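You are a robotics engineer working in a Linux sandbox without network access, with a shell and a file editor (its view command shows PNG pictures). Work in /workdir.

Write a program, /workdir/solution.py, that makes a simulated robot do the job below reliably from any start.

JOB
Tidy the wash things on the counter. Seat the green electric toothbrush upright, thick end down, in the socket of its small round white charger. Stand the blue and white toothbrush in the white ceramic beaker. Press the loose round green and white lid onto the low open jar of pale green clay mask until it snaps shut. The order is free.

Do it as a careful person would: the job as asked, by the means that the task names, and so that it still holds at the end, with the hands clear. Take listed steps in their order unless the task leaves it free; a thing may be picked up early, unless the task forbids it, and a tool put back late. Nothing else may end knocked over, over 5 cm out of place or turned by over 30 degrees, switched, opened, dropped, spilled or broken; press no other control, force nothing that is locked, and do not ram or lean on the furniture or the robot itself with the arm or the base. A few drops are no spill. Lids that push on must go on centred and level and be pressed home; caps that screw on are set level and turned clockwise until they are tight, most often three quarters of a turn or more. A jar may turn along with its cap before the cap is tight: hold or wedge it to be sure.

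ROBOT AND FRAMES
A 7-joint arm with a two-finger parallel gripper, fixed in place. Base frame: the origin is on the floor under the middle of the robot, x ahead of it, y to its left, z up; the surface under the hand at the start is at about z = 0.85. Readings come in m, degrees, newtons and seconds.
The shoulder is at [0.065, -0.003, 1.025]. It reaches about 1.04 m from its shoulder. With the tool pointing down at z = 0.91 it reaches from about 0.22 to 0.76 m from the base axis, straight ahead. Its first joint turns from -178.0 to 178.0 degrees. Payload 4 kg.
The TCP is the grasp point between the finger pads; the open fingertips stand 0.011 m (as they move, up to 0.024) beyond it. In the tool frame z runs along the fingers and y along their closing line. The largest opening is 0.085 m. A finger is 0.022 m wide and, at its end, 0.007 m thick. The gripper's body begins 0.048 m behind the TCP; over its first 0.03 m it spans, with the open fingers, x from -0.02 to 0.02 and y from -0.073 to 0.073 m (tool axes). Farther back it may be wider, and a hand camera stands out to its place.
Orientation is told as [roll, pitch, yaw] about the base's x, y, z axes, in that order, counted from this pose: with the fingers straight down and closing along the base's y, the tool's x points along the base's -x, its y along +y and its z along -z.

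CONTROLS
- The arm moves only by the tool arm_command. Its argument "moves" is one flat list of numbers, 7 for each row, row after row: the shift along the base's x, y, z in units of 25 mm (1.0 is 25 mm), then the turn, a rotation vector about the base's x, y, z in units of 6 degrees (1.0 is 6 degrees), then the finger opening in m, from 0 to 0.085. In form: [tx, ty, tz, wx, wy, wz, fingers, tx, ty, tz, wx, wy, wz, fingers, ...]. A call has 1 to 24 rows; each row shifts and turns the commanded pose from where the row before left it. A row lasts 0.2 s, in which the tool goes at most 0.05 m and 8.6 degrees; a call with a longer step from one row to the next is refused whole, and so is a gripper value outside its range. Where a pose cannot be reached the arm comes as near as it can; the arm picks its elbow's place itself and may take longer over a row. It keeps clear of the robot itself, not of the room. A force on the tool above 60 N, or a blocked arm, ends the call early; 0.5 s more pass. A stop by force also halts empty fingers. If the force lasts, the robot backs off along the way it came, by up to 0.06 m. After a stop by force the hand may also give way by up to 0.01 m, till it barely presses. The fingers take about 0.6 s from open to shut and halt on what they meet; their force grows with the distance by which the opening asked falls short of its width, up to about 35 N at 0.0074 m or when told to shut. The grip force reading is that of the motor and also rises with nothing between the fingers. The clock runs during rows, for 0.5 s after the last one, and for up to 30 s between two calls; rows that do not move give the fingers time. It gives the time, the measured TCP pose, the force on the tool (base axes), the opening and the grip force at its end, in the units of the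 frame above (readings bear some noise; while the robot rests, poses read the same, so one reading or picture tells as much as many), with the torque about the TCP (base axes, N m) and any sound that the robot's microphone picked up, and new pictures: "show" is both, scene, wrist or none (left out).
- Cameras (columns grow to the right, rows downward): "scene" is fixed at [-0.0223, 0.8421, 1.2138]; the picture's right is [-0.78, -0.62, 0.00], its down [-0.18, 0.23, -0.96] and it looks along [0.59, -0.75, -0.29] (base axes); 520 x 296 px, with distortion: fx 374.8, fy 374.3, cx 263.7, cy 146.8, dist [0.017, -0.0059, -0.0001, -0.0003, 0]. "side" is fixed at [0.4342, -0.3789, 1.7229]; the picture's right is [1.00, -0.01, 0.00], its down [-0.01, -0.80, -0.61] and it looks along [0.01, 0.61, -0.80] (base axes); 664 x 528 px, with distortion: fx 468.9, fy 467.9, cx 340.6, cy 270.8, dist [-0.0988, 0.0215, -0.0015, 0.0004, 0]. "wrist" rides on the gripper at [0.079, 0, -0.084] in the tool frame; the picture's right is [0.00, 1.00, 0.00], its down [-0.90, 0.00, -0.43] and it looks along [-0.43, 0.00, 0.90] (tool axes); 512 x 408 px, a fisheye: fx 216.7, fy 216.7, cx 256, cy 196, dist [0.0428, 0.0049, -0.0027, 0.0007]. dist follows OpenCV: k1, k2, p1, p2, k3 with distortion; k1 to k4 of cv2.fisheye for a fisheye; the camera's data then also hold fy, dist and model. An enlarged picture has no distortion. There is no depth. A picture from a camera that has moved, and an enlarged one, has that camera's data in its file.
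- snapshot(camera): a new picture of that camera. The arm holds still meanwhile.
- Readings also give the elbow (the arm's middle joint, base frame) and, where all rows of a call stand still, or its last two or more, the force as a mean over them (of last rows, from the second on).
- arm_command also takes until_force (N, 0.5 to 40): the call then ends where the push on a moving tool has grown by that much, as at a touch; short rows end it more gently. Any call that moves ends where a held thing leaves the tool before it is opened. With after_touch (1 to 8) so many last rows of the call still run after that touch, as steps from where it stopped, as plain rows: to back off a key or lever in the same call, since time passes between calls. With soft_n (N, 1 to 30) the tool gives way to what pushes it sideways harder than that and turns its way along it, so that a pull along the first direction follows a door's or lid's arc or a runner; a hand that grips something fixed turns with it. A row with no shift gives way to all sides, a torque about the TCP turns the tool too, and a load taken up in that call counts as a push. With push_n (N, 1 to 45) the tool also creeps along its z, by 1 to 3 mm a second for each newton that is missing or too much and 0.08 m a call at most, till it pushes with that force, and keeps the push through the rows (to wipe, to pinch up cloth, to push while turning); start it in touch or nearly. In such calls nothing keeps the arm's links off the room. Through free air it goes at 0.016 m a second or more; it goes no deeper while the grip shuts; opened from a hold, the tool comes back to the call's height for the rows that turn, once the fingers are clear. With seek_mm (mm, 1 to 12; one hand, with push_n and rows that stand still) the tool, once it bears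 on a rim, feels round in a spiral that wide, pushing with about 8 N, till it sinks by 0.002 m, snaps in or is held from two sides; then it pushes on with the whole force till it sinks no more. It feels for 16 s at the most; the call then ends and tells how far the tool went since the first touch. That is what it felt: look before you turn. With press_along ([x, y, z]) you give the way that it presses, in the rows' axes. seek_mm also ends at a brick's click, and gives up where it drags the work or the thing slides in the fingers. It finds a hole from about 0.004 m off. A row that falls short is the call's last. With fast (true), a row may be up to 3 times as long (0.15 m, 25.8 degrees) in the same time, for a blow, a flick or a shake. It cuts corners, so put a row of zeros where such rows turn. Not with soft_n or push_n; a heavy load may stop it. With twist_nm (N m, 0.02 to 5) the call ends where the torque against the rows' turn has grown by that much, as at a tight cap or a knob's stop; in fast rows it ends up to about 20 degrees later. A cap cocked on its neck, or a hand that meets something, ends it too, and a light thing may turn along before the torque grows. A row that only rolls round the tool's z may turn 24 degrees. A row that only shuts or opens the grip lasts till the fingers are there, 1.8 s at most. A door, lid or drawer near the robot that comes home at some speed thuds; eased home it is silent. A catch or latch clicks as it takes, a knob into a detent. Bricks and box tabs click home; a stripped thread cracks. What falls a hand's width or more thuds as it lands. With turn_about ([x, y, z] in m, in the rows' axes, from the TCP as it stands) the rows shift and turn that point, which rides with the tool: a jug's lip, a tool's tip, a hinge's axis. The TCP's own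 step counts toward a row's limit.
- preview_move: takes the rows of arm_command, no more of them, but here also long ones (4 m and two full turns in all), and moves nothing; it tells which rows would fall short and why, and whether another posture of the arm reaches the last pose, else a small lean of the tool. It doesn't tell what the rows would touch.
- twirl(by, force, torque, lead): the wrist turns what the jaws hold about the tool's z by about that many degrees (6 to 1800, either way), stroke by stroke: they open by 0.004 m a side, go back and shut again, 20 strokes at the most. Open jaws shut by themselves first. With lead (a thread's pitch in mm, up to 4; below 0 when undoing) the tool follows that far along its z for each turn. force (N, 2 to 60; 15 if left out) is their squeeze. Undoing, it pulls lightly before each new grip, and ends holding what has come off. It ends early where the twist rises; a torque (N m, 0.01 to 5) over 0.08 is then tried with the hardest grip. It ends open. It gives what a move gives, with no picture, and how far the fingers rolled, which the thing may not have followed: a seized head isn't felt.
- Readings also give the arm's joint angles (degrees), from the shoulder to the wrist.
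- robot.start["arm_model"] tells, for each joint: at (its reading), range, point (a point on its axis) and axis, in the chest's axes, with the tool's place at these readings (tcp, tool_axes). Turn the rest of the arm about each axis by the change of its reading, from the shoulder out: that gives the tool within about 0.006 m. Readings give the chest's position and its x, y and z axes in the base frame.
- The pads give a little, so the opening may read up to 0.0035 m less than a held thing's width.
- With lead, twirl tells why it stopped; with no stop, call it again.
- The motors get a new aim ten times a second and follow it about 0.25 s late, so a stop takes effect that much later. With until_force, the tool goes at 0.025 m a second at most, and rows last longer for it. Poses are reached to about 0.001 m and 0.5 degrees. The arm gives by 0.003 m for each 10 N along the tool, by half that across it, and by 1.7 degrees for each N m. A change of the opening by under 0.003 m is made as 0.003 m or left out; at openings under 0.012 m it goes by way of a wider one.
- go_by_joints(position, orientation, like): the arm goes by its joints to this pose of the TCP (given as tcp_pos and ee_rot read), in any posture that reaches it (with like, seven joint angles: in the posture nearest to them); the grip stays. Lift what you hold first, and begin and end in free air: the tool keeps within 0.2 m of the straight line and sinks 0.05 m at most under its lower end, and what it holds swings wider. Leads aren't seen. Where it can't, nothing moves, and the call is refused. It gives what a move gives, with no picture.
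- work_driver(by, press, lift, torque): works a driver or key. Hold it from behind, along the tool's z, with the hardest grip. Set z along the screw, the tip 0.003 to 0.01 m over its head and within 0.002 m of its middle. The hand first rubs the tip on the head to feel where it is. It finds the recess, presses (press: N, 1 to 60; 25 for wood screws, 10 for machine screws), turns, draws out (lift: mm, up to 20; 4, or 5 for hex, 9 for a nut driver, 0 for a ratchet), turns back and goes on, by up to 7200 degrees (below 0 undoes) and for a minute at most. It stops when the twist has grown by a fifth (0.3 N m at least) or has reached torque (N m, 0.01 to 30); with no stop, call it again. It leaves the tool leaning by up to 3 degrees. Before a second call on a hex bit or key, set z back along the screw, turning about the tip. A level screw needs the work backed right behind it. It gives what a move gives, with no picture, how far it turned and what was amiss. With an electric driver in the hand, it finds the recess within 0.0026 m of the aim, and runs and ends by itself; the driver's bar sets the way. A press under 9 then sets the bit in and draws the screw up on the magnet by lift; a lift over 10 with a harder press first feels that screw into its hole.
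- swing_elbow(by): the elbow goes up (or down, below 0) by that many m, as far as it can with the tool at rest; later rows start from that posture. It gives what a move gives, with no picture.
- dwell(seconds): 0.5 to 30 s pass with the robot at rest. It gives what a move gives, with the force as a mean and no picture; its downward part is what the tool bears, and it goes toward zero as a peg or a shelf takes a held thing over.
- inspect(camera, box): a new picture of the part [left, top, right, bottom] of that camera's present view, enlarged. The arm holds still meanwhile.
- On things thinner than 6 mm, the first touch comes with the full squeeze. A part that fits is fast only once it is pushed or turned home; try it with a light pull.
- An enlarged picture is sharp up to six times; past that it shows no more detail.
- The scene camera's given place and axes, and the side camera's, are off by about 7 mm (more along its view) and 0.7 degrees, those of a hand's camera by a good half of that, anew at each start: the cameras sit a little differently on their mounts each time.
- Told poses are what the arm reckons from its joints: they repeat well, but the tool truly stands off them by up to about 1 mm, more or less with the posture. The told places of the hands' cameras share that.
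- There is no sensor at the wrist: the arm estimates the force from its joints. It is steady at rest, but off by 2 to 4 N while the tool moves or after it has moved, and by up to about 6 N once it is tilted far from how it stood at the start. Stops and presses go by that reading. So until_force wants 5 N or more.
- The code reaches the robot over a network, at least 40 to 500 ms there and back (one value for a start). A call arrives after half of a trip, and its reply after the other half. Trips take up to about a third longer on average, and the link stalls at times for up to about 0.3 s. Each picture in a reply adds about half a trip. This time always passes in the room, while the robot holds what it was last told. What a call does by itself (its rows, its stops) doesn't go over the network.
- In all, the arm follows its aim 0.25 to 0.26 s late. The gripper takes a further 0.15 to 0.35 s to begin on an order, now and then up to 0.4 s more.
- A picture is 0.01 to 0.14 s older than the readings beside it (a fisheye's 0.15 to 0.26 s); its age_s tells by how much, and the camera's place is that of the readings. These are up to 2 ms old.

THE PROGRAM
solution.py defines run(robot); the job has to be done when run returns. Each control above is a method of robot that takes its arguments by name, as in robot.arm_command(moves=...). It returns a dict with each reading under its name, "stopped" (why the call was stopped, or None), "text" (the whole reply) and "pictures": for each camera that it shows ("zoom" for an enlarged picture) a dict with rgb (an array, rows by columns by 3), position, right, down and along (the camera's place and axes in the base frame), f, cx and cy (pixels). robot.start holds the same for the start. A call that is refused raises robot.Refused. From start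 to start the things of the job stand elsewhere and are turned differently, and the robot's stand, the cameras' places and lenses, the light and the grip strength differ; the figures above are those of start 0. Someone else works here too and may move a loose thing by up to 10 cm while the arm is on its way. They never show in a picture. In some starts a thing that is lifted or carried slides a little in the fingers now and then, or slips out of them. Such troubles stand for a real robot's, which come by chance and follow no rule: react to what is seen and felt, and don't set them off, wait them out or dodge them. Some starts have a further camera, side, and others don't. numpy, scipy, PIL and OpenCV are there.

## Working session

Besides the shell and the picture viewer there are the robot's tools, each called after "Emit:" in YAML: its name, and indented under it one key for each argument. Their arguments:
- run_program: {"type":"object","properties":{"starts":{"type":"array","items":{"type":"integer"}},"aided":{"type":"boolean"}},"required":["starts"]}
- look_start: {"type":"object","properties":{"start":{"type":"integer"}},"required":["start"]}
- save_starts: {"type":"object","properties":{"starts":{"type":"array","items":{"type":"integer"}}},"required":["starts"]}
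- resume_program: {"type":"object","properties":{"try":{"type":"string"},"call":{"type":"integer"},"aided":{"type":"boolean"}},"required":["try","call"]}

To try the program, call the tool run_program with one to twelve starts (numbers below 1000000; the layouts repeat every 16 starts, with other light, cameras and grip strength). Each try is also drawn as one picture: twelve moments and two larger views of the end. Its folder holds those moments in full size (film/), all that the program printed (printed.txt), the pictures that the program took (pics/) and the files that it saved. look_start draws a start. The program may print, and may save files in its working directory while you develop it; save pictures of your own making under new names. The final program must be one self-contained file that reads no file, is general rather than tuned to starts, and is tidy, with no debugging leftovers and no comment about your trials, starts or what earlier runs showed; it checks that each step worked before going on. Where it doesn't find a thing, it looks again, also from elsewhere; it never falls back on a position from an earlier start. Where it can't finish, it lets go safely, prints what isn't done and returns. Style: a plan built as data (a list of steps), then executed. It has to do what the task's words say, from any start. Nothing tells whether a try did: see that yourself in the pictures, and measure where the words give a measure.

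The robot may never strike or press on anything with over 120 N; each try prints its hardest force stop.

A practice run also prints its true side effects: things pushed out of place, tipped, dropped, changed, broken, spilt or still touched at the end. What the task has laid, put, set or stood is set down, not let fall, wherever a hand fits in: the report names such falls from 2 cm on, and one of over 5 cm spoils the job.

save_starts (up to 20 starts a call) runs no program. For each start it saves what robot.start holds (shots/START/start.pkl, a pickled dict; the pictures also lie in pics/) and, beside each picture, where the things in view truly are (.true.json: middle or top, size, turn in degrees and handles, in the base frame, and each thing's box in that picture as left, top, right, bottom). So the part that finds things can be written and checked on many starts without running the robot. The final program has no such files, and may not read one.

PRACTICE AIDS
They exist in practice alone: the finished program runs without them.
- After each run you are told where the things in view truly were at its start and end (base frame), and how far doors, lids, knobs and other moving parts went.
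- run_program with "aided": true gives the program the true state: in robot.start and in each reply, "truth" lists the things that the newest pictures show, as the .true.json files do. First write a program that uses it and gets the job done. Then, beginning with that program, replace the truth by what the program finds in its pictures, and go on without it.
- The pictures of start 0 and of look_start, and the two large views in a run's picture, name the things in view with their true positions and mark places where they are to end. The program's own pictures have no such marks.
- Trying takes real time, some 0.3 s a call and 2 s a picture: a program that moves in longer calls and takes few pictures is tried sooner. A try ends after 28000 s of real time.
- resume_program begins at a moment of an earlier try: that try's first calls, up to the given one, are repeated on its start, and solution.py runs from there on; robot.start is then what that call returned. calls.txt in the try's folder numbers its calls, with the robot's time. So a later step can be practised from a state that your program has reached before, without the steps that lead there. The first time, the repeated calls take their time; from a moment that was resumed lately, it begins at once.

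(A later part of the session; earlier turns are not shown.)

```bash
cd /workdir/dev && cat src/c_view.py src/d_calib.py
```

```text
# ---------------------------------------------------------------------------------------------- pictures

STONE_COLOUR = np.array([100.0, 97.0, 74.0])

# Colours of a balanced picture, by log(red / green), log(blue / green) and the green level.
COLOURS = {
    "green": lambda r, b, g: ramp(r, -0.22, -0.32) * ramp(b, -0.22, -0.32),
    "greenish": lambda r, b, g: ramp(r, -0.07, -0.13),
    "mint": lambda r, b, g: ramp(r, -0.07, -0.13) * ramp(b - r, -0.16, -0.08) * ramp(b, 0.10, 0.02),
    "blue": lambda r, b, g: ramp(b, 0.06, 0.16) * ramp(b - r, 0.20, 0.34),
    "clay": lambda r, b, g: ramp(r, -0.04, -0.08) * ramp(r, -0.22, -0.16) * ramp(b - r, 0.04, -0.01),
    "white": lambda r, b, g: ramp(b, -0.20, -0.13) * ramp(abs(r), 0.12, 0.08) * ramp(g, 60, 90),
    "brown": lambda r, b, g: ramp(r, 0.06, 0.11) * ramp(g, 90, 70) * ramp(b, -0.7, -0.5),
    "stone": lambda r, b, g: ramp(abs(r - 0.03), 0.09, 0.06) * ramp(b, -0.12, -0.17) * ramp(g, 190, 160),
}


def blur(image, sigma):
    return cv2.GaussianBlur(np.asarray(image, np.float32), (0, 0), sigma)


def ramp(values, low, high):
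    return np.clip((values - low) / (high - low), 0, 1).astype(np.float32)


def peak(score):
    """The row and column of a map's highest point, to a fraction of a cell."""
    top = np.array(np.unravel_index(score.argmax(), score.shape))
    patch = np.pad(score, 1, mode="reflect")[top[0]:top[0] + 3, top[1]:top[1] + 3]
    return top + [0.5 * (c - a) / max(2 * b - a - c, 1e-9) for a, b, c in (patch[:, 1], patch[1])]


def grain(rgb):
    """How speckled the picture is round each pixel; lone edges do not count."""
    light = np.log(blur(rgb.mean(axis=2), 0.7) + 25.0)
    speckle = np.clip(np.abs(light - blur(light, 2.0)) * 1000, 0, 255).astype(np.uint8)
    return cv2.medianBlur(speckle, 15) / 1000.0


class View:
    """One picture with its camera's geometry."""

    def __init__(self, picture):
        self.rgb = picture["rgb"].astype(np.float32)
        self.told_place = np.array(picture["position"], float)
        told_axes = np.column_stack([picture["right"], picture["down"], picture["along"]])
        self.told_axes = Rotation.from_matrix(told_axes).as_matrix()
        self.place, self.axes = self.told_place, self.told_axes
        self.focal = np.array([picture["f"], picture.get("fy", picture["f"])])
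        self.middle = np.array([picture["cx"], picture["cy"]]) - 0.5
        self.fisheye = picture.get("model") == "fisheye"
        terms = np.array(picture.get("dist", [0, 0]), float)
        self.warp = np.r_[1.0, terms if self.fisheye else terms[:2]][::-1]
        self.clear = np.ones(self.rgb.shape[:2], np.float32)
        self.speckle, self.colours = None, {}
        if self.fisheye:
            rows, columns = np.indices(self.clear.shape)
            self.clear[np.hypot(columns - self.middle[0], rows - self.middle[1]) > 0.49 * self.rgb.shape[1]] = 0

    def remount(self, mount):
        """Correct the told pose by a shift and a rotation vector in the camera's own axes."""
        self.place = self.told_place + self.told_axes @ mount[:3]
        self.axes = self.told_axes @ turn(mount[3:])

    def pixels(self, points):
        local = (points - self.place) @ self.axes
        off = np.hypot(local[..., 0], local[..., 1]) + 1e-12
        angle = np.arctan2(off, local[..., 2])
        plain = angle if self.fisheye else np.tan(np.minimum(angle, 1.4))
        scale = plain * np.polyval(self.warp, np.minimum(plain, 1.6) ** 2) / off
        return self.middle + self.focal * local[..., :2] * scale[..., None]

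    def rays(self, pixels):
        flat = (pixels - self.middle) / self.focal
        plain = bent = np.linalg.norm(flat, axis=-1, keepdims=True) + 1e-12
        for _ in range(6):
            plain = bent / np.polyval(self.warp, plain ** 2)
        angle = plain if self.fisheye else np.arctan(plain)
        return np.concatenate([flat / bent * np.sin(angle), np.cos(angle)], axis=-1) @ self.axes.T

    def on_level(self, pixels, z):
        rays = self.rays(pixels)
        return self.place + rays * (z - self.place[2]) / rays[..., 2:]

    def sample(self, image, points):
        """The image's values where a two-dimensional array of points appears in it."""
        return cv2.remap(image, self.pixels(points).astype(np.float32), None, cv2.INTER_LINEAR)

    def hide_gripper(self, place, axes, opening, margin):
        """Mark what lies behind the gripper, grown by this margin, as out of sight."""
        for box, side in itertools.product(gripper_boxes(opening), (1, -1)):
            corners = np.array(list(itertools.product(*np.add(box, [-margin, margin])))) * [1, side, 1]
            points = np.linspace(corners[:, None], corners[None], 5).reshape(-1, 3)
            pixels = np.clip(self.pixels(place + points @ axes.T), -5000, 5000).astype(np.int32)
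            cv2.fillConvexPoly(self.clear, cv2.convexHull(pixels), 0)

    def balance(self, wide=None):
        """Take out brightness and colour cast: by the speckled stone, or to match a wider view from here."""
        if wide is None:
            speckle = grain(self.rgb)
            self.speckle = speckle / np.percentile(speckle[self.clear > 0], 90) * self.clear
            self.rgb *= STONE_COLOUR / np.median(blur(self.rgb, 3.0)[self.speckle > 0.6], axis=0)
        else:
            pixels = np.indices(self.clear.shape).transpose(1, 2, 0)[::4, ::4, ::-1]
            points = self.place + self.rays(pixels)
            shared = wide.sample(wide.clear, points) > 0.99
            if shared.any():
                self.rgb *= wide.sample(wide.rgb, points)[shared].mean(axis=0) / self.rgb[::4, ::4][shared].mean(axis=0)

    def colour(self, name):
        """How well each pixel fits the named colour, from 0 to 1."""
        if name not in self.colours:
            red, green, blue = blur(self.rgb, 1.5 if name == "stone" else 0.8).transpose(2, 0, 1) + 8.0
            self.colours[name] = COLOURS[name](np.log(red / green), np.log(blue / green), green)
        return self.colours[name]


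def find_counter(views, z):
    """The direction from the base to the counter and the distance of its front edge."""
    grid = Grid([0, 0], 0.75, 0.01)
    points = grid.points(z)
    votes = np.zeros(grid.shape)
    for view in views:
        speckle = grain(view.rgb)
        stone = speckle > 0.45 * np.percentile(speckle[view.clear > 0], 90)
        votes += view.sample(np.where(stone, 1, -0.6).astype(np.float32) * view.clear, points)
    votes[np.linalg.norm(grid.xy, axis=2) > 0.75] = 0
    edges = np.arange(0.15, 0.8, 0.01)
    options = []
    for angle in range(-180, 180, 2):
        beyond = np.cumsum(np.histogram(points @ heading(angle), edges, weights=votes)[0][::-1])[::-1]
        options.append((beyond.max(), angle, edges[beyond.argmax()]))
    return max(options)[1:]


def match_grain(views, grid, z, patch=12, slack=10):
    """Pairs of pixels (first view, second view, pixels, pixels) that show the same speck of the counter."""
    points = grid.points(z)
    flats, usable = [], []
    for view in views:
        flat = np.log(view.sample(view.rgb.mean(axis=2), points) + 25.0)
        flats.append(blur(flat, 0.8) - blur(flat, 4.0))
        good = (view.sample(view.speckle, points) > 0.45) & (unit(view.place - points)[..., 2] > 0.6)
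        usable.append(cv2.erode(good.astype(np.uint8), np.ones((2 * patch + 3,) * 2, np.uint8)))
    wide = patch + slack
    spots = np.stack(np.mgrid[wide:grid.shape[0] - wide:patch, wide:grid.shape[1] - wide:patch], -1).reshape(-1, 2)
    matches = []
    for first, second in itertools.combinations(range(len(views)), 2):
        pairs = []
        for row, column in spots[(usable[first] & usable[second])[tuple(spots.T)] > 0]:
            score = cv2.matchTemplate(flats[second][row - wide:row + wide + 1, column - wide:column + wide + 1],
                                      flats[first][row - patch:row + patch + 1, column - patch:column + patch + 1],
                                      cv2.TM_CCOEFF_NORMED)
            if score.max() > 0.7:
                pairs.append([(row, column), (row, column) + peak(score) - slack])
        if len(pairs) >= 8:
            places = np.dstack([grid.origin + grid.step * np.array(pairs), np.full((len(pairs), 2), z)])
            matches.append((first, second, views[first].pixels(places[:, 0]), views[second].pixels(places[:, 1])))
    return matches


def calibrate(views, grid):
    """The hand camera's offset on its mount and the counter's height, from the stone's grain in several views."""
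    doubt = np.array([0.004] * 3 + [0.4] * 3 + [0.002])
    guess = np.zeros(7)

    def misfit(values):
        for view in views:
            view.remount((values * doubt)[:6])
        z = COUNTER_Z + values[6] * doubt[6]
        gaps = [views[a].on_level(in_a, z) - views[b].on_level(in_b, z) for a, b, in_a, in_b in matches]
        gaps = np.concatenate([np.zeros((1, 3)), *gaps])[:, :2].ravel()
        return np.r_[np.tanh(gaps / 0.002) * 30 / np.sqrt(len(gaps)) if settled else gaps / 0.004, values]

    for settled in (False, True):
        matches = match_grain(views, grid, COUNTER_Z + guess[6] * doubt[6])
        guess = least_squares(misfit, guess, loss="soft_l1", diff_step=1e-4).x
        left = misfit(guess)
        note("calib", sum(len(m[2]) for m in matches), guess * doubt * [1e3, 1e3, 1e3, 1, 1, 1, 1e3], "rms mm", np.linalg.norm(left[:-7]) / 30 * 2)  # DEV
    return (guess * doubt)[:6], COUNTER_Z + guess[6] * doubt[6]
```

```bash
cd /workdir/dev && cat src/e_things.py
```

```text
# -------------------------------------------------------------------------------------------- the things

@dataclass
class Pose:
    """A brush's foot and the way to its head, or the middle of a round thing's top and its upward axis."""
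    place: np.ndarray
    axis: np.ndarray
    fit: float = 0.0    # how well it matches the pictures

    def at(self, length):
        return self.place + np.multiply.outer(length, self.axis)

    def is_near(self, other, distance, angle):
        return np.linalg.norm(self.place - other.place) < distance and angle_between(self.axis, other.axis) < angle

    def into(self, place, axes):
        """The same pose, told in the frame of a tool that stands so."""
        return Pose((self.place - place) @ axes, self.axis @ axes)

    def out_of(self, place, axes):
        return Pose(place + axes @ self.place, axes @ self.axis)


def correlate(image, kernel):
    return cv2.filter2D(np.asarray(image, np.float32), -1, np.asarray(kernel, np.float32),
                        borderType=cv2.BORDER_CONSTANT)


def pooled(views, grid, z, measure):
    """The mean of measure(view) over the views, weighted by how well each sees the grid's cells at this height."""
    points = grid.points(z)
    total, weights = 0.0, 0.01
    for view in views:
        steepness = unit(view.place - points)[..., 2]
        weight = blur(view.sample(view.clear, points), 0.008 / grid.step) ** 4 * ramp(steepness, 0.3, 0.9)
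        total, weights = total + weight * measure(view), weights + weight
    return total / weights


def patch_under(view, mask, seeds):
    """The connected patch of the mask on which most of the seed points lie."""
    patches = ndimage.label(mask)[0]
    under = ndimage.map_coordinates(patches, view.pixels(seeds).T[::-1], order=0)
    return patches == (np.bincount(under[under > 0]).argmax() if under.any() else -1)


def outline(view, mask, seeds, contrast):
    """The rays along the edge of the patch of the mask that lies on the seed points."""
    patch = patch_under(view, ndimage.binary_opening(ndimage.binary_fill_holes(mask), iterations=2), seeds)
    edge = np.argwhere(patch & ~ndimage.binary_erosion(patch) & ndimage.binary_erosion(view.clear > 0, iterations=4))
    outward = -unit(np.stack(np.gradient(blur(patch, 3.0)), -1)[tuple(edge.T)] + 1e-9)
    steps = np.linspace(-4, 4, 33)
    across = edge[:, None] + steps[:, None] * outward[:, None]
    levels = ndimage.map_coordinates(blur(contrast, 1.0), across.transpose(2, 0, 1), order=3)
    steepest = steps[np.gradient(levels, axis=1).argmin(axis=1)]
    return view.rays((edge + steepest[:, None] * outward)[:, ::-1])


def fit_pose(thing, views, guess, bounds):
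    """The thing's pose near the guess that fits its outlines and the residuals of bounds(pose), or None."""
    outlines = []
    for view in views:
        rays = thing.outline(view, guess)
        rays = rays[np.abs(thing.misfit(guess, view.place, rays)) < 0.025]
        outlines.append((view.place, rays[::len(rays) * len(views) // 250 + 1]))
    count = sum(len(rays) for _, rays in outlines)
    if count < 60:
        return None
    sideways = across_axis(guess.axis)
    fine = max(0.0005, 0.7 * np.linalg.norm(guess.place - views[0].place) / views[0].focal[0])

    def pose_of(values):
        axis = unit(guess.axis + values[3:5] * 0.02 @ sideways)
        return Pose(guess.at(thing.middle) + values[:3] * 0.001 - thing.middle * axis, axis)

    def gaps(values):
        return np.concatenate([thing.misfit(pose_of(values), *seen) for seen in outlines]) - values[5] * thing.fringe

    def residuals(values, tolerance):
        off = gaps(values) / tolerance
        return np.r_[np.sign(off) * np.sqrt(np.log1p(off ** 2) * 60 / count), bounds(pose_of(values)), values[5]]

    values = np.zeros(6)
    for tolerance in (0.003, fine):
        values = least_squares(residuals, values, args=(tolerance,), max_nfev=40, xtol=1e-4, ftol=1e-4).x
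    left, pose = np.abs(gaps(values)), pose_of(values)
    pose.fit = np.exp(-(left / (2 * fine)) ** 2).sum() / max(np.sum(left < 0.008), 0.6 * count)
    note("fit", values, "quality", round(pose.fit, 2), "of", count)  # DEV
    return pose if pose.fit > 0.55 and abs(values[5]) < 3 else None


def best_fit(poses):
    return max(filter(None, poses), key=lambda pose: pose.fit, default=None)


def showing(views, colour, points):
    """The share of the points that show this colour, where they are in sight."""
    clear = np.array([view.sample(view.clear, points[None]) for view in views])
    return (clear * [view.sample(view.colour(colour), points[None]) for view in views]).sum() / (clear.sum() + 1)


@dataclass(frozen=True)
class Brush:
    """A toothbrush, known by its coloured part; lengths count from its foot."""
    name: str
    colour: str         # that tells it from other things
    tint: str           # that it keeps in any light
    profile: tuple      # (length, radius) along the coloured part
    length: float
    height: float       # of its axis, when it lies on the counter
    fringe: float       # how unsure its radius is, from whichever side it is seen
    play = 0.003        # how far its axis may stray between the pads

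    @property
    def middle(self):
        return (self.profile[0][0] + self.profile[-1][0]) / 2

    def spine(self, pose):
        return pose.at(np.linspace(self.profile[0][0], self.profile[-1][0], 15))

    def find(self, views, grid, counter):
        """The score and pose of the best match for the brush lying flat on the counter."""
        z = counter + self.height
        coloured, white = (pooled(views, grid, z, lambda view: view.sample(view.colour(name), grid.points(z)))
                           for name in (self.colour, "white"))
        lengths, radii = np.transpose(self.profile)
        middle = self.middle
        offsets = Grid([0, 0], self.length - middle, grid.step).points(0)
        best = (0.0, None)
        for angle in range(0, 360, 6):
            along, across = offsets @ heading(angle) + middle, np.abs(offsets @ heading(angle + 90))
            outside = np.maximum(across - np.interp(along, lengths, radii), np.abs(along - middle) + lengths[0] - middle)
            body, flank = outside < 0, (outside > 0.003) & (outside < 0.012)
            neck = (along > lengths[-1]) & (along < self.length - 0.02) & (across < 0.003)
            score = (correlate(coloured, body / body.sum() - 1.5 * flank / flank.sum())
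                     * (0.6 + 0.4 * correlate(white, neck / neck.sum())))
            if score.max() > best[0]:
                centre = at_height(grid.origin + peak(score) * grid.step, z)
                best = (score.max(), Pose(centre - middle * heading(angle), heading(angle)))
        return best

    def search(self, views, spot, counter):
        """The brush's pose however it lies or leans, from where its colour meets in the views."""
        grid = Grid(spot, 0.28, 0.004)
        space = np.stack([grid.points(z) for z in counter + np.arange(0.002, 0.17, grid.step)])
        points = space.reshape(-1, *space.shape[2:])
        seen = np.array([view.sample(view.clear, points) for view in views])
        hits = (seen * [view.sample(view.colour(self.colour), points) for view in views]).sum(axis=0)
        clumps = ndimage.label(((hits > 1.7) & (hits > 0.7 * seen.sum(axis=0))).reshape(space.shape[:3]))[0]
        sizes = np.bincount(clumps.ravel())[1:]
        poses = []
        for clump in np.argsort(-sizes)[:min(5, np.sum(sizes > 20))]:
            cloud = space[clumps == clump + 1]
            for way in np.outer([1, -1], np.linalg.eigh(np.cov(cloud.T))[1][:, -1]):
                pose = fit_pose(self, views, Pose(cloud.mean(axis=0) - self.middle * way, way),
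                                lambda pose: np.minimum(pose.at([0, self.length])[:, 2] - counter - 0.003, 0) / 0.001)
                if pose and showing(views, self.tint, self.spine(pose)) > 0.35:
                    neck = pose.at(np.linspace(self.profile[-1][0] + 0.03, self.length - 0.02, 15))
                    note("candidate", pose, "spine", showing(views, self.tint, self.spine(pose)), "neck", showing(views, "white", neck))  # DEV
                    pose.fit += 0.3 * showing(views, "white", neck)
                    poses.append(pose)
        pose = best_fit(poses)
        if pose and np.abs(self.spine(pose)[:, 2] - counter - self.height).max() < 0.007:
            return Pose(at_height(pose.place, counter + self.height), heading(bearing(pose.axis)))
        return pose

    def extent(self, pose):
        return (self.spine(pose)[:, None] + 0.025 * SIX_WAYS).reshape(-1, 3)

    def outline(self, view, guess):
        red, green, blue = view.rgb.transpose(2, 0, 1)
        seeds = (self.spine(guess)[:, None] + 0.006 * SIX_WAYS).reshape(-1, 3)
        return outline(view, view.colour(self.tint) > 0.5, seeds, np.maximum(green, blue) - red)

    def misfit(self, pose, origin, rays):
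        """By how much each ray misses the coloured part; below zero where it cuts it."""
        corners = np.array([(self.profile[0][0], 0), *self.profile, (self.profile[-1][0], 0)])
        normals = unit(np.diff(corners, axis=0))[:, ::-1] * [-1, 1]
        offset = origin - pose.place
        slant, ahead, start = (rays @ pose.axis)[:, None], (rays @ offset)[:, None], offset @ pose.axis
        nearest = (slant * start - ahead) / np.maximum(1 - slant ** 2, 1e-3)
        for span in (0.04, 0.005, 0.0006):
            ranges = nearest + np.linspace(-span, span, 17)
            along = start + ranges * slant
            radial = np.sqrt(np.abs(offset @ offset + 2 * ranges * ahead + ranges ** 2 - along ** 2))
            gaps = (np.dstack([along, radial]) @ normals.T - (corners[1:] * normals).sum(axis=1)).max(axis=2)
            nearest = np.take_along_axis(ranges, gaps.argmin(axis=1)[:, None], axis=1)
        return gaps.min(axis=1)

    def measure(self, view, last):
        """The exact pose of the brush, which lies as high and as steep as it did."""
        pose = fit_pose(self, [view], last, lambda pose: np.r_[(pose.at(self.middle) - last.at(self.middle))[2] / 0.0001,
                                                               (pose.axis - last.axis)[2] / 0.001])
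        tinted_or_hidden = blur(np.maximum(view.colour(self.tint), 1 - view.clear), 3.0)
        note("ends", pose and view.sample(tinted_or_hidden, self.spine(pose)[None, [1, -2]]))  # DEV
        return pose if pose and view.sample(tinted_or_hidden, self.spine(pose)[None, [1, -2]]).min() > 0.2 else None

    def body(self, pose):
        lengths = np.linspace(0, self.length, 24)
        radii = np.interp(lengths, *np.transpose(self.profile))
        return np.concatenate([circle(pose.at(length), pose.axis, radius, 8) for length, radius in zip(lengths, radii)])

    def discs(self, pose):
        """The room that it takes up: the middles of the tops of upright columns, and their radius."""
        return pose.at(np.linspace(0.01, self.length - 0.01, 12)) + UP * 0.012, 0.012


@dataclass(frozen=True)
class Cup:
    """An upright round thing that is open at the top, known by its bright rim."""
    name: str
    colour: str         # as seen in its mouth
    inner: float
    outer: float
    height: float
    girth: float        # its largest radius

    def rim(self, view, grid, z):
        """For each cell, how well the picture's edges follow a rim that is centred there."""
        light = blur(np.log(view.sample(view.rgb[..., 2].copy(), grid.points(z)) + 20.0), 0.8)
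        slopes = np.gradient(light)
        size = np.sqrt(slopes[0] ** 2 + slopes[1] ** 2 + 0.03 ** 2)
        middle, half = (self.inner + self.outer) / 2, max((self.outer - self.inner) / 2, 1.2 * grid.step)
        score = 0.0
        for radius, sign in ((middle - half, 0.6), (middle + half, -0.4)):
            ring = grid.ring(radius - grid.step / 2, radius + grid.step / 2)
            outward = (np.indices(ring.shape) - len(ring) // 2) * grid.step / radius
            score = score + sign * sum(correlate(slope / size, ring * way) for slope, way in zip(slopes, outward))
        return score

    def find(self, views, grid, counter):
        z = counter + self.height

        def likeness(view):
            mouth = view.colour(self.colour)
            body = view.sample(np.maximum(mouth, view.colour("white")), grid.points(counter + self.height / 2))
            filled = correlate(body, grid.ring(-1, 0.85 * self.girth))
            alone = 1 - correlate(body, grid.ring(self.girth + 0.006, self.girth + 0.016))
            inside = correlate(view.sample(mouth, grid.points(z)), grid.ring(-1, self.inner))
            return (ramp(self.rim(view, grid, z), 0, 0.7) * ramp(filled, 0.3, 0.9) * ramp(alone, 0.1, 0.4)
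                    * ramp(inside, 0.05, 0.4))

        score = pooled(views, grid, z, likeness)
        return score.max(), Pose(at_height(grid.origin + peak(score) * grid.step, z), UP)

    def search(self, views, spot, counter):
        score, pose = self.find(views, Grid(spot, 0.28, 0.002), counter)
        return pose if score > LIKENESS[self] else None

    def extent(self, pose):
        return circle(pose.place, pose.axis, self.girth + 0.012, 12)

    def measure(self, view, guess):
        grid = Grid(guess.place, self.outer + 0.010, 0.0004)
        score = self.rim(view, grid, guess.place[2]) * (np.linalg.norm(grid.xy - guess.place[:2], axis=2) < 0.008)
        note("rim", self.name, score.max().round(2))  # DEV
        if score.max() < 0.4:
            return None
        return Pose(at_height(grid.origin + peak(score) * grid.step, guess.place[2]), UP)

    def discs(self, pose):
        return pose.place[None], self.girth


@dataclass(frozen=True)
class Lid:
    """A flat green lid with a round white label; upside down it is a plain green dish."""
    name: str
    radius: float
    label: float
    height: float
    fringe, play = 0.00002, 0.010

    @property
    def middle(self):
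        return -self.height / 2

    def find(self, views, grid, counter):
        z = counter + self.height
        green = pooled(views, grid, z, lambda view: view.sample(view.colour("green"), grid.points(z)))
        score = (correlate(green, grid.ring(self.label + 0.002, self.radius - 0.001))
                 - correlate(green, grid.ring(self.radius + 0.004, self.radius + 0.012))
                 - 0.15 * correlate(green, grid.ring(-1, self.label)))
        return score.max(), Pose(at_height(grid.origin + peak(score) * grid.step, z), UP)

    def search(self, views, spot, counter):
        """The lid's pose either way up, on the counter or on something."""
        finds = [self.find(views, Grid(spot, 0.28, 0.002), counter + rise) for rise in (0, 0.016, 0.033, 0.05)]
        centre = max(finds, key=lambda found: found[0])[1].at(self.middle)
        pose = best_fit(fit_pose(self, views, Pose(centre - self.middle * way, way), lambda pose: pose.axis[:2] / 0.3)
                        for way in ([UP] if showing(views, "greenish", circle(centre, UP, 0.012, 20)) < 0.6 else [-UP]))
        if pose and self.body(pose)[:, 2].max() < counter + self.height + 0.005:
            way = UP * np.sign(pose.axis[2])
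            return Pose(at_height(pose.at(self.middle), counter - self.middle) - self.middle * way, way)
        return pose

    def extent(self, pose):
        return circle(pose.at(self.middle), pose.axis, self.radius + 0.015, 12)

    def outline(self, view, guess):
        """The label's edge, or from underneath the whole lid's."""
        seeds = circle(guess.place, guess.axis, self.label / 2, 12)
        if (view.place - guess.place) @ guess.axis < 0:
            return outline(view, view.colour("greenish") > 0.5, seeds, view.rgb[..., 1] - view.rgb[..., 0])
        ring = patch_under(view, view.colour("green") > 0.3, circle(guess.place, guess.axis, 0.8 * self.radius, 24))
        whole = np.zeros(ring.shape, np.uint8)
        if ring.any():
            cv2.fillConvexPoly(whole, cv2.convexHull(cv2.findNonZero(ring.astype(np.uint8))), 1)
        label = ndimage.binary_closing(whole * (view.colour("greenish") < 0.5), iterations=2)
        return outline(view, label, seeds, view.rgb[..., 0])

    def misfit(self, pose, origin, rays):
        """By how much each ray misses that edge."""
        def off_axis(centre):
            ranges = (centre - origin) @ pose.axis / (rays @ pose.axis)
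            return np.linalg.norm(origin + rays * ranges[:, None] - centre, axis=1)

        if (origin - pose.place) @ pose.axis < 0:
            return np.minimum(off_axis(pose.place) + 0.003, off_axis(pose.at(-self.height)) + 0.0006) - self.radius
        return off_axis(pose.place) - self.label

    def measure(self, view, last):
        """The exact pose of the lid, which lies as high and as level as it did."""
        return fit_pose(self, [view], last,
                        lambda pose: np.r_[(pose.place[2] - last.place[2]) / 0.0001, (pose.axis - last.axis) / 0.002])

    def body(self, pose):
        return np.concatenate([circle(pose.at(-depth), pose.axis, radius, 24)
                               for depth in (0, self.height) for radius in (self.radius / 2, self.radius)])

    def discs(self, pose):
        return at_height(pose.place, self.body(pose)[:, 2].max())[None], self.radius


ELECTRIC = Brush("electric toothbrush", "mint", "greenish", length=0.228, height=0.014, fringe=0.0005,
                 profile=((0.0, 0.0125), (0.003, 0.0143), (0.090, 0.0140), (0.146, 0.0116), (0.1527, 0.0078)))
MANUAL = Brush("blue and white toothbrush", "blue", "blue", length=0.190, height=0.005, fringe=0.0012,
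               profile=((0.024, 0.0072), (0.045, 0.0075), (0.065, 0.0073), (0.094, 0.0052)))
CHARGER = Cup("charger", "white", inner=0.0175, outer=0.0197, height=0.040, girth=0.029)
BEAKER = Cup("beaker", "white", inner=0.034, outer=0.038, height=0.105, girth=0.038)
JAR = Cup("jar", "clay", inner=0.0307, outer=0.032, height=0.049, girth=0.032)
LID = Lid("lid", radius=0.036, label=0.022, height=0.0095)
LIKENESS = {ELECTRIC: 0.6, MANUAL: 0.5, CHARGER: 0.5, BEAKER: 0.5, JAR: 0.35, LID: 0.5}     # least scores of find


class Clutter:
    """What else stands on the counter: low where it is dark brown (a tray), otherwise as tall as a glass."""
    LOW, TALL = 0.024, 0.100

    def __init__(self, views, grid, counter, on_counter, poses):
        def covered(height, hides, least):
            points = grid.points(counter + height)
            share = pooled(views, grid, counter + height, lambda view: view.sample(hides(view), points))
            return ndimage.binary_opening((blur(share, 1.0) > 0.6) & others, grid.ring(-1, least / 2) > 0)

        def not_stone(view):
            return 1 - view.colour("stone") * ramp(view.speckle, 0.15, 0.3)

        others = on_counter.copy()
        for thing, pose in poses.items():
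            tops, radius = thing.discs(pose)
            for top in tops:
                others &= np.linalg.norm(grid.xy - top[:2], axis=2) > radius + 0.008
        # Glass is all but invisible, so whatever has a broad pale foot counts as tall.
        tall = (covered(0.045, lambda view: not_stone(view) * (1 - view.colour("brown")), 0.012)
                | covered(0.0, lambda view: view.colour("white"), 0.04))
        low = covered(0.01, not_stone, 0.02)
        self.grid, self.counter = grid, counter
        self.distances = [(ndimage.distance_transform_edt(~taken) - ndimage.distance_transform_edt(taken)) * grid.step
                          for taken in (low, tall)]

    def room(self, points, poses, wary):
        """The least distance from the points to the low clutter, the tall, and each given thing; below zero inside.

        Wary, it keeps off the counter too, and reckons with tall things on the low ones.
        """
        def least(beside, over):
            outside = np.hypot(np.maximum(beside, 0), np.maximum(over, 0))
            return (outside + np.minimum(np.maximum(beside, over), 0)).min()

        cells, heights = self.grid.cell(points).T, points[:, 2] - self.counter
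        rooms = [least(ndimage.map_coordinates(distance, cells, order=1, mode="nearest"), heights - height)
                 for distance, height in zip(self.distances, (self.TALL if wary else self.LOW, self.TALL))]
        for thing, pose in poses.items():
            tops, radius = thing.discs(pose)
            offsets = points - tops[:, None]
            rooms.append(least(np.hypot(offsets[..., 0], offsets[..., 1]) - radius, offsets[..., 2]))
        return np.array(rooms + [heights.min()] * wary)
```

```bash
cd /workdir/dev && cat src/f_job.py
```

```text
# ------------------------------------------------------------------------------------------------ the grips

MAKESHIFT = 0.03    # the drawback of a grip that serves only to lay a thing down in a better place


@dataclass(frozen=True)
class Grip:
    widths: tuple       # the least and the most that the fingers read when they have the thing
    opening: float
    gap: float          # between fingertips and counter
    probe: float        # how much lower the fingertips first feel for the counter
    askew: float        # the drawback for each degree by which the closing line is off level

    def off_counter(self, place, axes, counter):
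        """The tool pose, raised till the fingertips clear the counter."""
        tips = box_points([gripper_boxes(width)[0] for width in (self.widths[0], self.opening)], 1.0)
        return at_height(place, max(place[2], counter + self.gap - (tips @ axes[2]).min())), axes


@dataclass(frozen=True)
class BrushGrip(Grip):
    """The hand leans over the brush's head, so that it still points downward once the brush is upright."""
    lengths: tuple      # where the pads may close, best first
    leans: tuple        # best first
    handle: tuple       # more lengths, for makeshift grips

    def choices(self, pose):
        """Each as (length, lean, roll about the brush, turn of the hand), with its drawback."""
        ways = [*itertools.product(self.lengths, self.leans, [0]),
                *itertools.product((self.lengths[0], *self.handle), (0, 15), (0, 180)),
                *itertools.product(self.handle, (30, 45), (0, 180))]
        rolls = range(-180, 180, 20) if abs(pose.axis[2]) > 0.7 else range(-24, 25, 8)
        return [((length, lean, roll, spin), 0.1 * (self.lengths[0] - length) + 2e-4 * abs(self.leans[0] - lean) + 5e-5 * spin)
                for length, lean, spin in ways for roll in rolls]

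    def tool_pose(self, pose, choice, counter):
        length, lean, roll, spin = choice
        level = heading(bearing(pose.axis) + 90)
        axes = np.column_stack([-pose.axis, level, np.cross(level, pose.axis)])
        axes = axes @ turn([roll, 0, 0]) @ turn([0, 0, spin]) @ turn([0, lean, 0])
        return self.off_counter(pose.at(length) - 0.014 * axes[:, 2], axes, counter)

    def serves(self, job, pose, choice):
        length, lean, _, spin = choice
        return length in self.lengths and lean in self.leans and not spin

    def laying_axes(self, in_hand, yaw):
        return tool_axes(yaw, np.degrees(np.arctan(in_hand.axis[2] / in_hand.axis[0])))


@dataclass(frozen=True)
class LidGrip(Grip):
    """The pads close on the lid's rim. Upside down, it is taken with a low hand and stood on edge, to tip over."""
    low_lean, tipping_lean = 60, -50

    def choices(self, pose):
        """Each as (yaw, counted from the way out from the base, and lean), with its drawback."""
        yaws = {yaw: 2e-5 * abs(yaw - 180) for yaw in range(30, 331, 15)}
        leans = {lean: 8e-4 * abs(lean) for lean in range(-30, 31, 10)}
        if pose.axis[2] < 0:
            leans[self.low_lean] = -MAKESHIFT
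        return [((yaw, lean), yaws[yaw] + leans[lean]) for yaw in yaws for lean in leans]

    def tool_pose(self, pose, choice, counter):
        yaw, lean = choice
        axes = turn(turn_onto(UP, pose.axis * np.sign(pose.axis[2]))) @ tool_axes(bearing(pose.place) + yaw, lean)
        return self.off_counter(pose.at(LID.middle) - 0.012 * np.cos(np.radians(lean)) * axes[:, 2], axes, counter)

    def serves(self, job, pose, choice):
        """Right side up, and with a lean at which the hand reaches the jar."""
        over = job.poses[JAR].place + UP * 0.06
        return pose.axis[2] > 0 and any(job.arm.can_reach(over, tool_axes(bearing(over) + yaw, choice[1]))
                                        for yaw in (45, 135))

    def laying_axes(self, in_hand, yaw):
        lean = -np.degrees(np.arctan(in_hand.axis[0] / in_hand.axis[2]))
        return tool_axes(yaw, self.tipping_lean if lean > self.low_lean - 10 else lean)


GRIPS = {
    ELECTRIC: BrushGrip(widths=(0.020, 0.031), opening=0.044, gap=0.003, probe=0.0, askew=0.002,
                        lengths=(0.131,), leans=(45, 38, 30), handle=(0.06, 0.03)),
    MANUAL: BrushGrip(widths=(0.003, 0.018), opening=0.026, gap=0.001, probe=0.010, askew=0.01,
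                      lengths=(0.130, 0.122), leans=(27, 20), handle=(0.085, 0.06, 0.035)),
    LID: LidGrip(widths=(0.067, 0.077), opening=WIDE, gap=0.001, probe=0.0, askew=0.003)}


# ------------------------------------------------------------------------------------- seeing and moving

# Viewpoints: depth behind the counter's edge, way to the left along it, height over it, gaze to the left, lean.
TOURS = ([(0.10, -0.10, 0.27, 75, 15), (0.16, 0.00, 0.27, 10, 25), (0.34, -0.05, 0.29, 5, 35),
          (0.34, -0.30, 0.29, 10, 35), (0.14, -0.50, 0.25, -60, 20), (0.14, -0.40, 0.25, 60, 10),
          (0.14, -0.20, 0.25, -90, 15)],
         [(0.22, -0.15, 0.31, -40, 20), (0.20, -0.42, 0.31, -110, 10), (0.28, -0.45, 0.31, -10, 30),
          (0.42, -0.18, 0.32, -10, 35), (0.36, 0.10, 0.32, 10, 30), (0.18, 0.15, 0.31, 60, 15)])
# Viewpoints round a spot, as seen from the base: way outward and way to the left.
SEARCH = ((-0.05, 0.17), (0.02, 0.0), (-0.05, -0.17), (-0.18, 0.0))
ELBOW_ROOM = 0.025                      # clearance beyond which more is no better
SHARES = np.linspace(0, 1, 19)[1:]      # where a path is tested


@dataclass
class Approach:
    """Tool poses to pass through; the drawback weighs like so much lack of room."""
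    poses: list
    drawback: float = 0.0
    choice: tuple = ()


class Job:
    """The arm, and what is known of the counter and of the thing in the hand."""

    def __init__(self, robot):
        self.robot, self.arm = robot, Arm(robot)
        self.mount, self.counter = None, COUNTER_Z
        self.clutter = None
        self.poses = {}             # where things were last seen
        self.ever_seen = set()
        self.lost_at = {}           # where to search for those that went missing
        self.failed_grips = {thing: [] for thing in GRIPS}
        self.held = None            # the thing in the hand,
        self.in_hand = None         # and its pose in the tool frame
        pictures = robot.start["pictures"]
        views = {camera: View(pictures[camera]) for camera in ("wrist", "scene")}
        views["wrist"].hide_gripper(self.arm.place, self.arm.axes, self.arm.width, 0.004)
        self.inward, self.edge = find_counter(views.values(), self.counter)

    def on_counter(self, depth, left, height):
        return (heading(self.inward) * (self.edge + depth) + heading(self.inward + 90) * left
                + UP * (self.counter + height))

    def depth(self, points):
        return points @ heading(self.inward) - self.edge

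    def develop(self, picture, wide=None):
        view = View(picture)
        if self.mount is not None:
            view.remount(self.mount)
        view.hide_gripper(self.arm.place, self.arm.axes, self.arm.width, 0.001 if wide else 0.004)
        view.balance(wide)
        return view

    def photo(self):
        return self.develop(self.robot.snapshot(camera="wrist")["pictures"]["wrist"])

    def close_up(self, wide, points):
        """An enlarged picture of the part of the wide view that holds the points."""
        size = np.array(wide.clear.shape[::-1])
        pixels = wide.pixels(points)
        low = np.clip(pixels.min(axis=0), [56, 0], size - [96, 40])
        high = np.clip(pixels.max(axis=0), low + 40, size - [56, 0])
        reply = self.robot.inspect(camera="wrist", box=[int(value) for value in (*low, *high)])
        return self.develop(reply["pictures"]["zoom"], wide)

    def photo_from(self, place, axes):
        """A picture from this viewpoint; one from short of it will do as well."""
        try:
            if self.clutter:
                self.travel([Approach([self.above(place, axes, 0)])])
            elif self.arm.unfolded and self.arm.would_pass(map(self.arm.arc(place, axes), SHARES)):
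                self.arm.follow(self.arm.arc(place, axes))
            else:
                self.arm.unfold(place, axes)
        except Setback as setback:
            print(f"Looking from short of a viewpoint: {setback}.")
        self.arm.rest()
        return self.photo()

    def survey(self, tour):
        """Look over the counter, and note the things and the clutter on it."""
        views = [self.photo_from(self.on_counter(depth, left, height), tool_axes(self.inward + gaze + 180, lean))
                 for depth, left, height, gaze, lean in tour]
        middle = self.on_counter(0.33, np.mean([viewpoint[1] for viewpoint in tour]), 0)
        if self.mount is None:
            self.mount, self.counter = calibrate(views, Grid(middle, 0.5, 0.0015))
            self.inward, self.edge = find_counter(views, self.counter)
        grid = Grid(middle, 0.65, 0.0025)
        for thing in LIKENESS:
            if thing not in self.poses:
                score, pose = thing.find(views, grid, self.counter)
                note("survey", thing.name, round(float(score), 2), pose)  # DEV
                if score < LIKENESS[thing]:
                    pose = thing.search(views, self.lost_at.get(thing, middle), self.counter)
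                if pose:
                    self.poses[thing] = pose
        if self.clutter is None or set(self.poses) - self.ever_seen:
            self.clutter = Clutter(views, grid, self.counter, self.depth(grid.points(0)) > 0.06, self.poses)
        self.ever_seen |= set(self.poses)

    def search(self, thing):
        """Look for the thing from several sides of the place where it was lost."""
        spot, views = self.lost_at[thing], []
        for outward, left in SEARCH:
            radius = np.clip(np.hypot(*spot[:2]), 0.4, 0.68) + outward
            place = max(radius, 0.34) * heading(bearing(spot)) + left * heading(bearing(spot) + 90)
            far = ramp(radius, 0.38, 0.62)
            views.append(self.photo_from(at_height(place, self.counter + 0.17 + 0.1 * far),
                                         tool_axes(bearing(spot) + 180, 5 + 30 * far)))
        pose = thing.search(views, spot, self.counter)
        note("search", thing.name, pose)  # DEV
        if pose:
            self.poses[thing] = pose

    def lose(self, thing, why):
        """Forget where the thing is, but for a place to search."""
        self.lost_at[thing] = thing.extent(self.poses.pop(thing)).mean(axis=0)
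        return Setback(f"the {thing.name} {why}")

    def sight(self, thing):
        """Measure the thing anew, unless the hand hides it from here."""
        last, wide = self.poses[thing], self.photo()
        if wide.sample(wide.clear, thing.extent(last)[None]).mean() < 0.4:
            note("hidden", thing.name)  # DEV
            return
        pose = thing.measure(self.close_up(wide, thing.extent(last)), last)
        note("measured", thing.name, pose)  # DEV
        if not (pose and pose.is_near(last, 0.018, 12)):
            raise self.lose(thing, "is not where it was")
        self.poses[thing] = pose

    def check_hold(self):
        """Measure how the held thing sits in the fingers."""
        thing, tool = self.held, (self.arm.place, self.arm.axes)
        if self.arm.width < 0.0015:
            raise Setback(f"the {thing.name} has slipped out")
        last, pads = self.in_hand, UP * (fingertip(self.arm.width) - 0.008)

        def bounds(pose):
            """The pads keep it square between them; it can only slide or pivot."""
            now = pose.into(*tool)
            strayed = np.cross(pads - now.place, now.axis) - np.cross(pads - last.place, last.axis)
            return np.r_[now.axis[1] / 0.03, strayed / thing.play, (now.axis - last.axis) / 0.15]

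        guess = self.held_pose()
        pose = fit_pose(thing, [self.close_up(self.photo(), thing.extent(guess))], guess, bounds)
        if pose is None:
            raise Setback(f"the {thing.name} does not sit right in the fingers")
        self.in_hand = pose.into(*tool)
        note("held", thing.name, self.in_hand, "middle", pose.at(getattr(thing, "length", -0.0095) / 2), pose.axis)  # DEV

    def crowding(self, poses, but=(), wary=False):
        """How much room the hand, and what it holds, lacks at each of these tool poses."""
        boxes = gripper_boxes(self.arm.width)
        parts = [box_points(boxes[:3], 0.012), box_points(boxes[3:] + WRIST_BOXES, 0.018)]
        if self.held:
            parts.append(self.held.body(self.in_hand))
        things = {thing: pose for thing, pose in self.poses.items() if thing not in but}
        rooms = np.array([[self.clutter.room(place + part @ axes.T, things, wary) for part in parts]
                          for place, axes in poses])
        return (np.maximum(ELBOW_ROOM - rooms, 0) ** 2 / ELBOW_ROOM + 2 * np.maximum(0.004 - rooms, 0)).sum(axis=(1, 2))

    def travel(self, approaches, but=()):
        """Go to the first pose of the roomiest approach that the arm gets through, and return that approach."""
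        arm = self.arm
        within = [approach for approach in approaches if all(arm.can_reach(*pose) for pose in approach.poses)]
        rated = [(self.crowding(approach.poses, but).max(), approach)
                 for approach in sorted(within, key=lambda approach: approach.drawback)[:120]]
        rated.sort(key=lambda entry: entry[0] + entry[1].drawback)
        note("rated", len(within), [(round(float(c), 3), round(float(a.drawback), 3), a.choice) for c, a in rated[:3]])  # DEV
        best = [approach for crowding, approach in rated if crowding < 0.25][:12]
        self.rise_clear()
        arm.lift_elbow()
        for last_try in (False, True):
            for approach in best:
                def cost(arch):
                    return self.crowding(map(arm.arc(*approach.poses[0], arch), SHARES), wary=True).sum() + 0.15 * arch

                arch = min((0.0, 0.02, 0.04, 0.07, 0.10, 0.15), key=cost)
                path = arm.arc(*approach.poses[0], arch)
                if arm.would_pass([*map(path, SHARES), *approach.poses[1:]]):
                    note("travel", approach.choice, "arch", arch, (self.crowding(map(path, SHARES), wary=True) * 1000).astype(int))  # DEV
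                    arm.follow(path)
                    return approach
            if best and not last_try:
                home = at_height(arm.shoulder + 0.42 * heading(self.inward), self.counter + 0.27)
                arm.line(at_height(arm.place - 0.3 * (arm.place - home), home[2]), exact=False)
                arm.unfold(home, tool_axes(self.inward + 180, 0))
        raise Setback("the arm finds no way there")

    def rise_clear(self):
        """Go straight up till the hand, and what it holds, is clear of the things about it."""
        rises = np.arange(0, 0.15, 0.02)
        poses = [self.above(self.arm.place, self.arm.axes, rise) for rise in rises]
        clear = (self.crowding(poses, wary=True) + 0.1 * rises).argmin()
        if clear:
            self.arm.line(*poses[clear], exact=False)

    def above(self, place, axes, height):
        """The tool pose so much higher, drawn in toward the base as far as the arm's reach needs."""
        inward = -heading(bearing(place - self.arm.shoulder))
        places = [place + UP * height + inward * pull for pull in np.arange(0, 0.1, 0.005)]
        return next((higher for higher in places if self.arm.can_reach(higher, axes)), places[0]), axes

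    def holding_at(self, pose, axes=None):
        """The tool pose, turned least from these axes, that gives the held thing this pose."""
        axes = self.arm.axes if axes is None else axes
        axes = turn(turn_onto(axes @ self.in_hand.axis, pose.axis)) @ axes
        return pose.place - axes @ self.in_hand.place, axes

    def held_pose(self):
        return self.in_hand.out_of(self.arm.place, self.arm.axes)

    def let_go(self, gap):
        self.poses[self.held] = self.held_pose()
        self.held = None
        self.arm.grip(min(self.arm.width + gap, WIDE))

    def lay_down(self):
        """Lay the held thing on a free place, along the counter's edge and in easy reach."""
        arm, thing, approaches = self.arm, self.held, []
        for side in (90, -90):
            axes = GRIPS[thing].laying_axes(self.in_hand, self.inward + side)
            body = thing.body(self.in_hand) @ axes.T
            for depth, left in itertools.product((0.11, 0.15, 0.19), np.arange(-0.5, 0.25, 0.04)):
                place = self.on_counter(depth, left, 0) - at_height(body.mean(axis=0), body[:, 2].min())
                drawback = (0.05 * abs(apart(place, arm.shoulder) - 0.45) + 0.02 * apart(place, arm.place)
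                            + 3e-5 * abs(arm.posture(place, axes)[2] - arm.roll))
                approaches.append(Approach([(place + UP * 0.04, axes), (place, axes)], drawback))
        self.travel(approaches)
        arm.feel(-UP * 0.038)
        self.let_go(0.02)

    def recover(self):
        """Get the hand empty and clear."""
        arm, thing = self.arm, self.held
        arm.rest()
        if thing:
            self.let_go(0.02) if arm.width < 0.0015 else self.lay_down()
            self.lose(thing, "has left the hand")
        rise = min(self.counter + 0.17 - arm.place[2], 0.12)
        if rise > 0.005:
            arm.line(*self.above(arm.place, arm.axes, rise), exact=False)
        arm.grip(WIDE)
```

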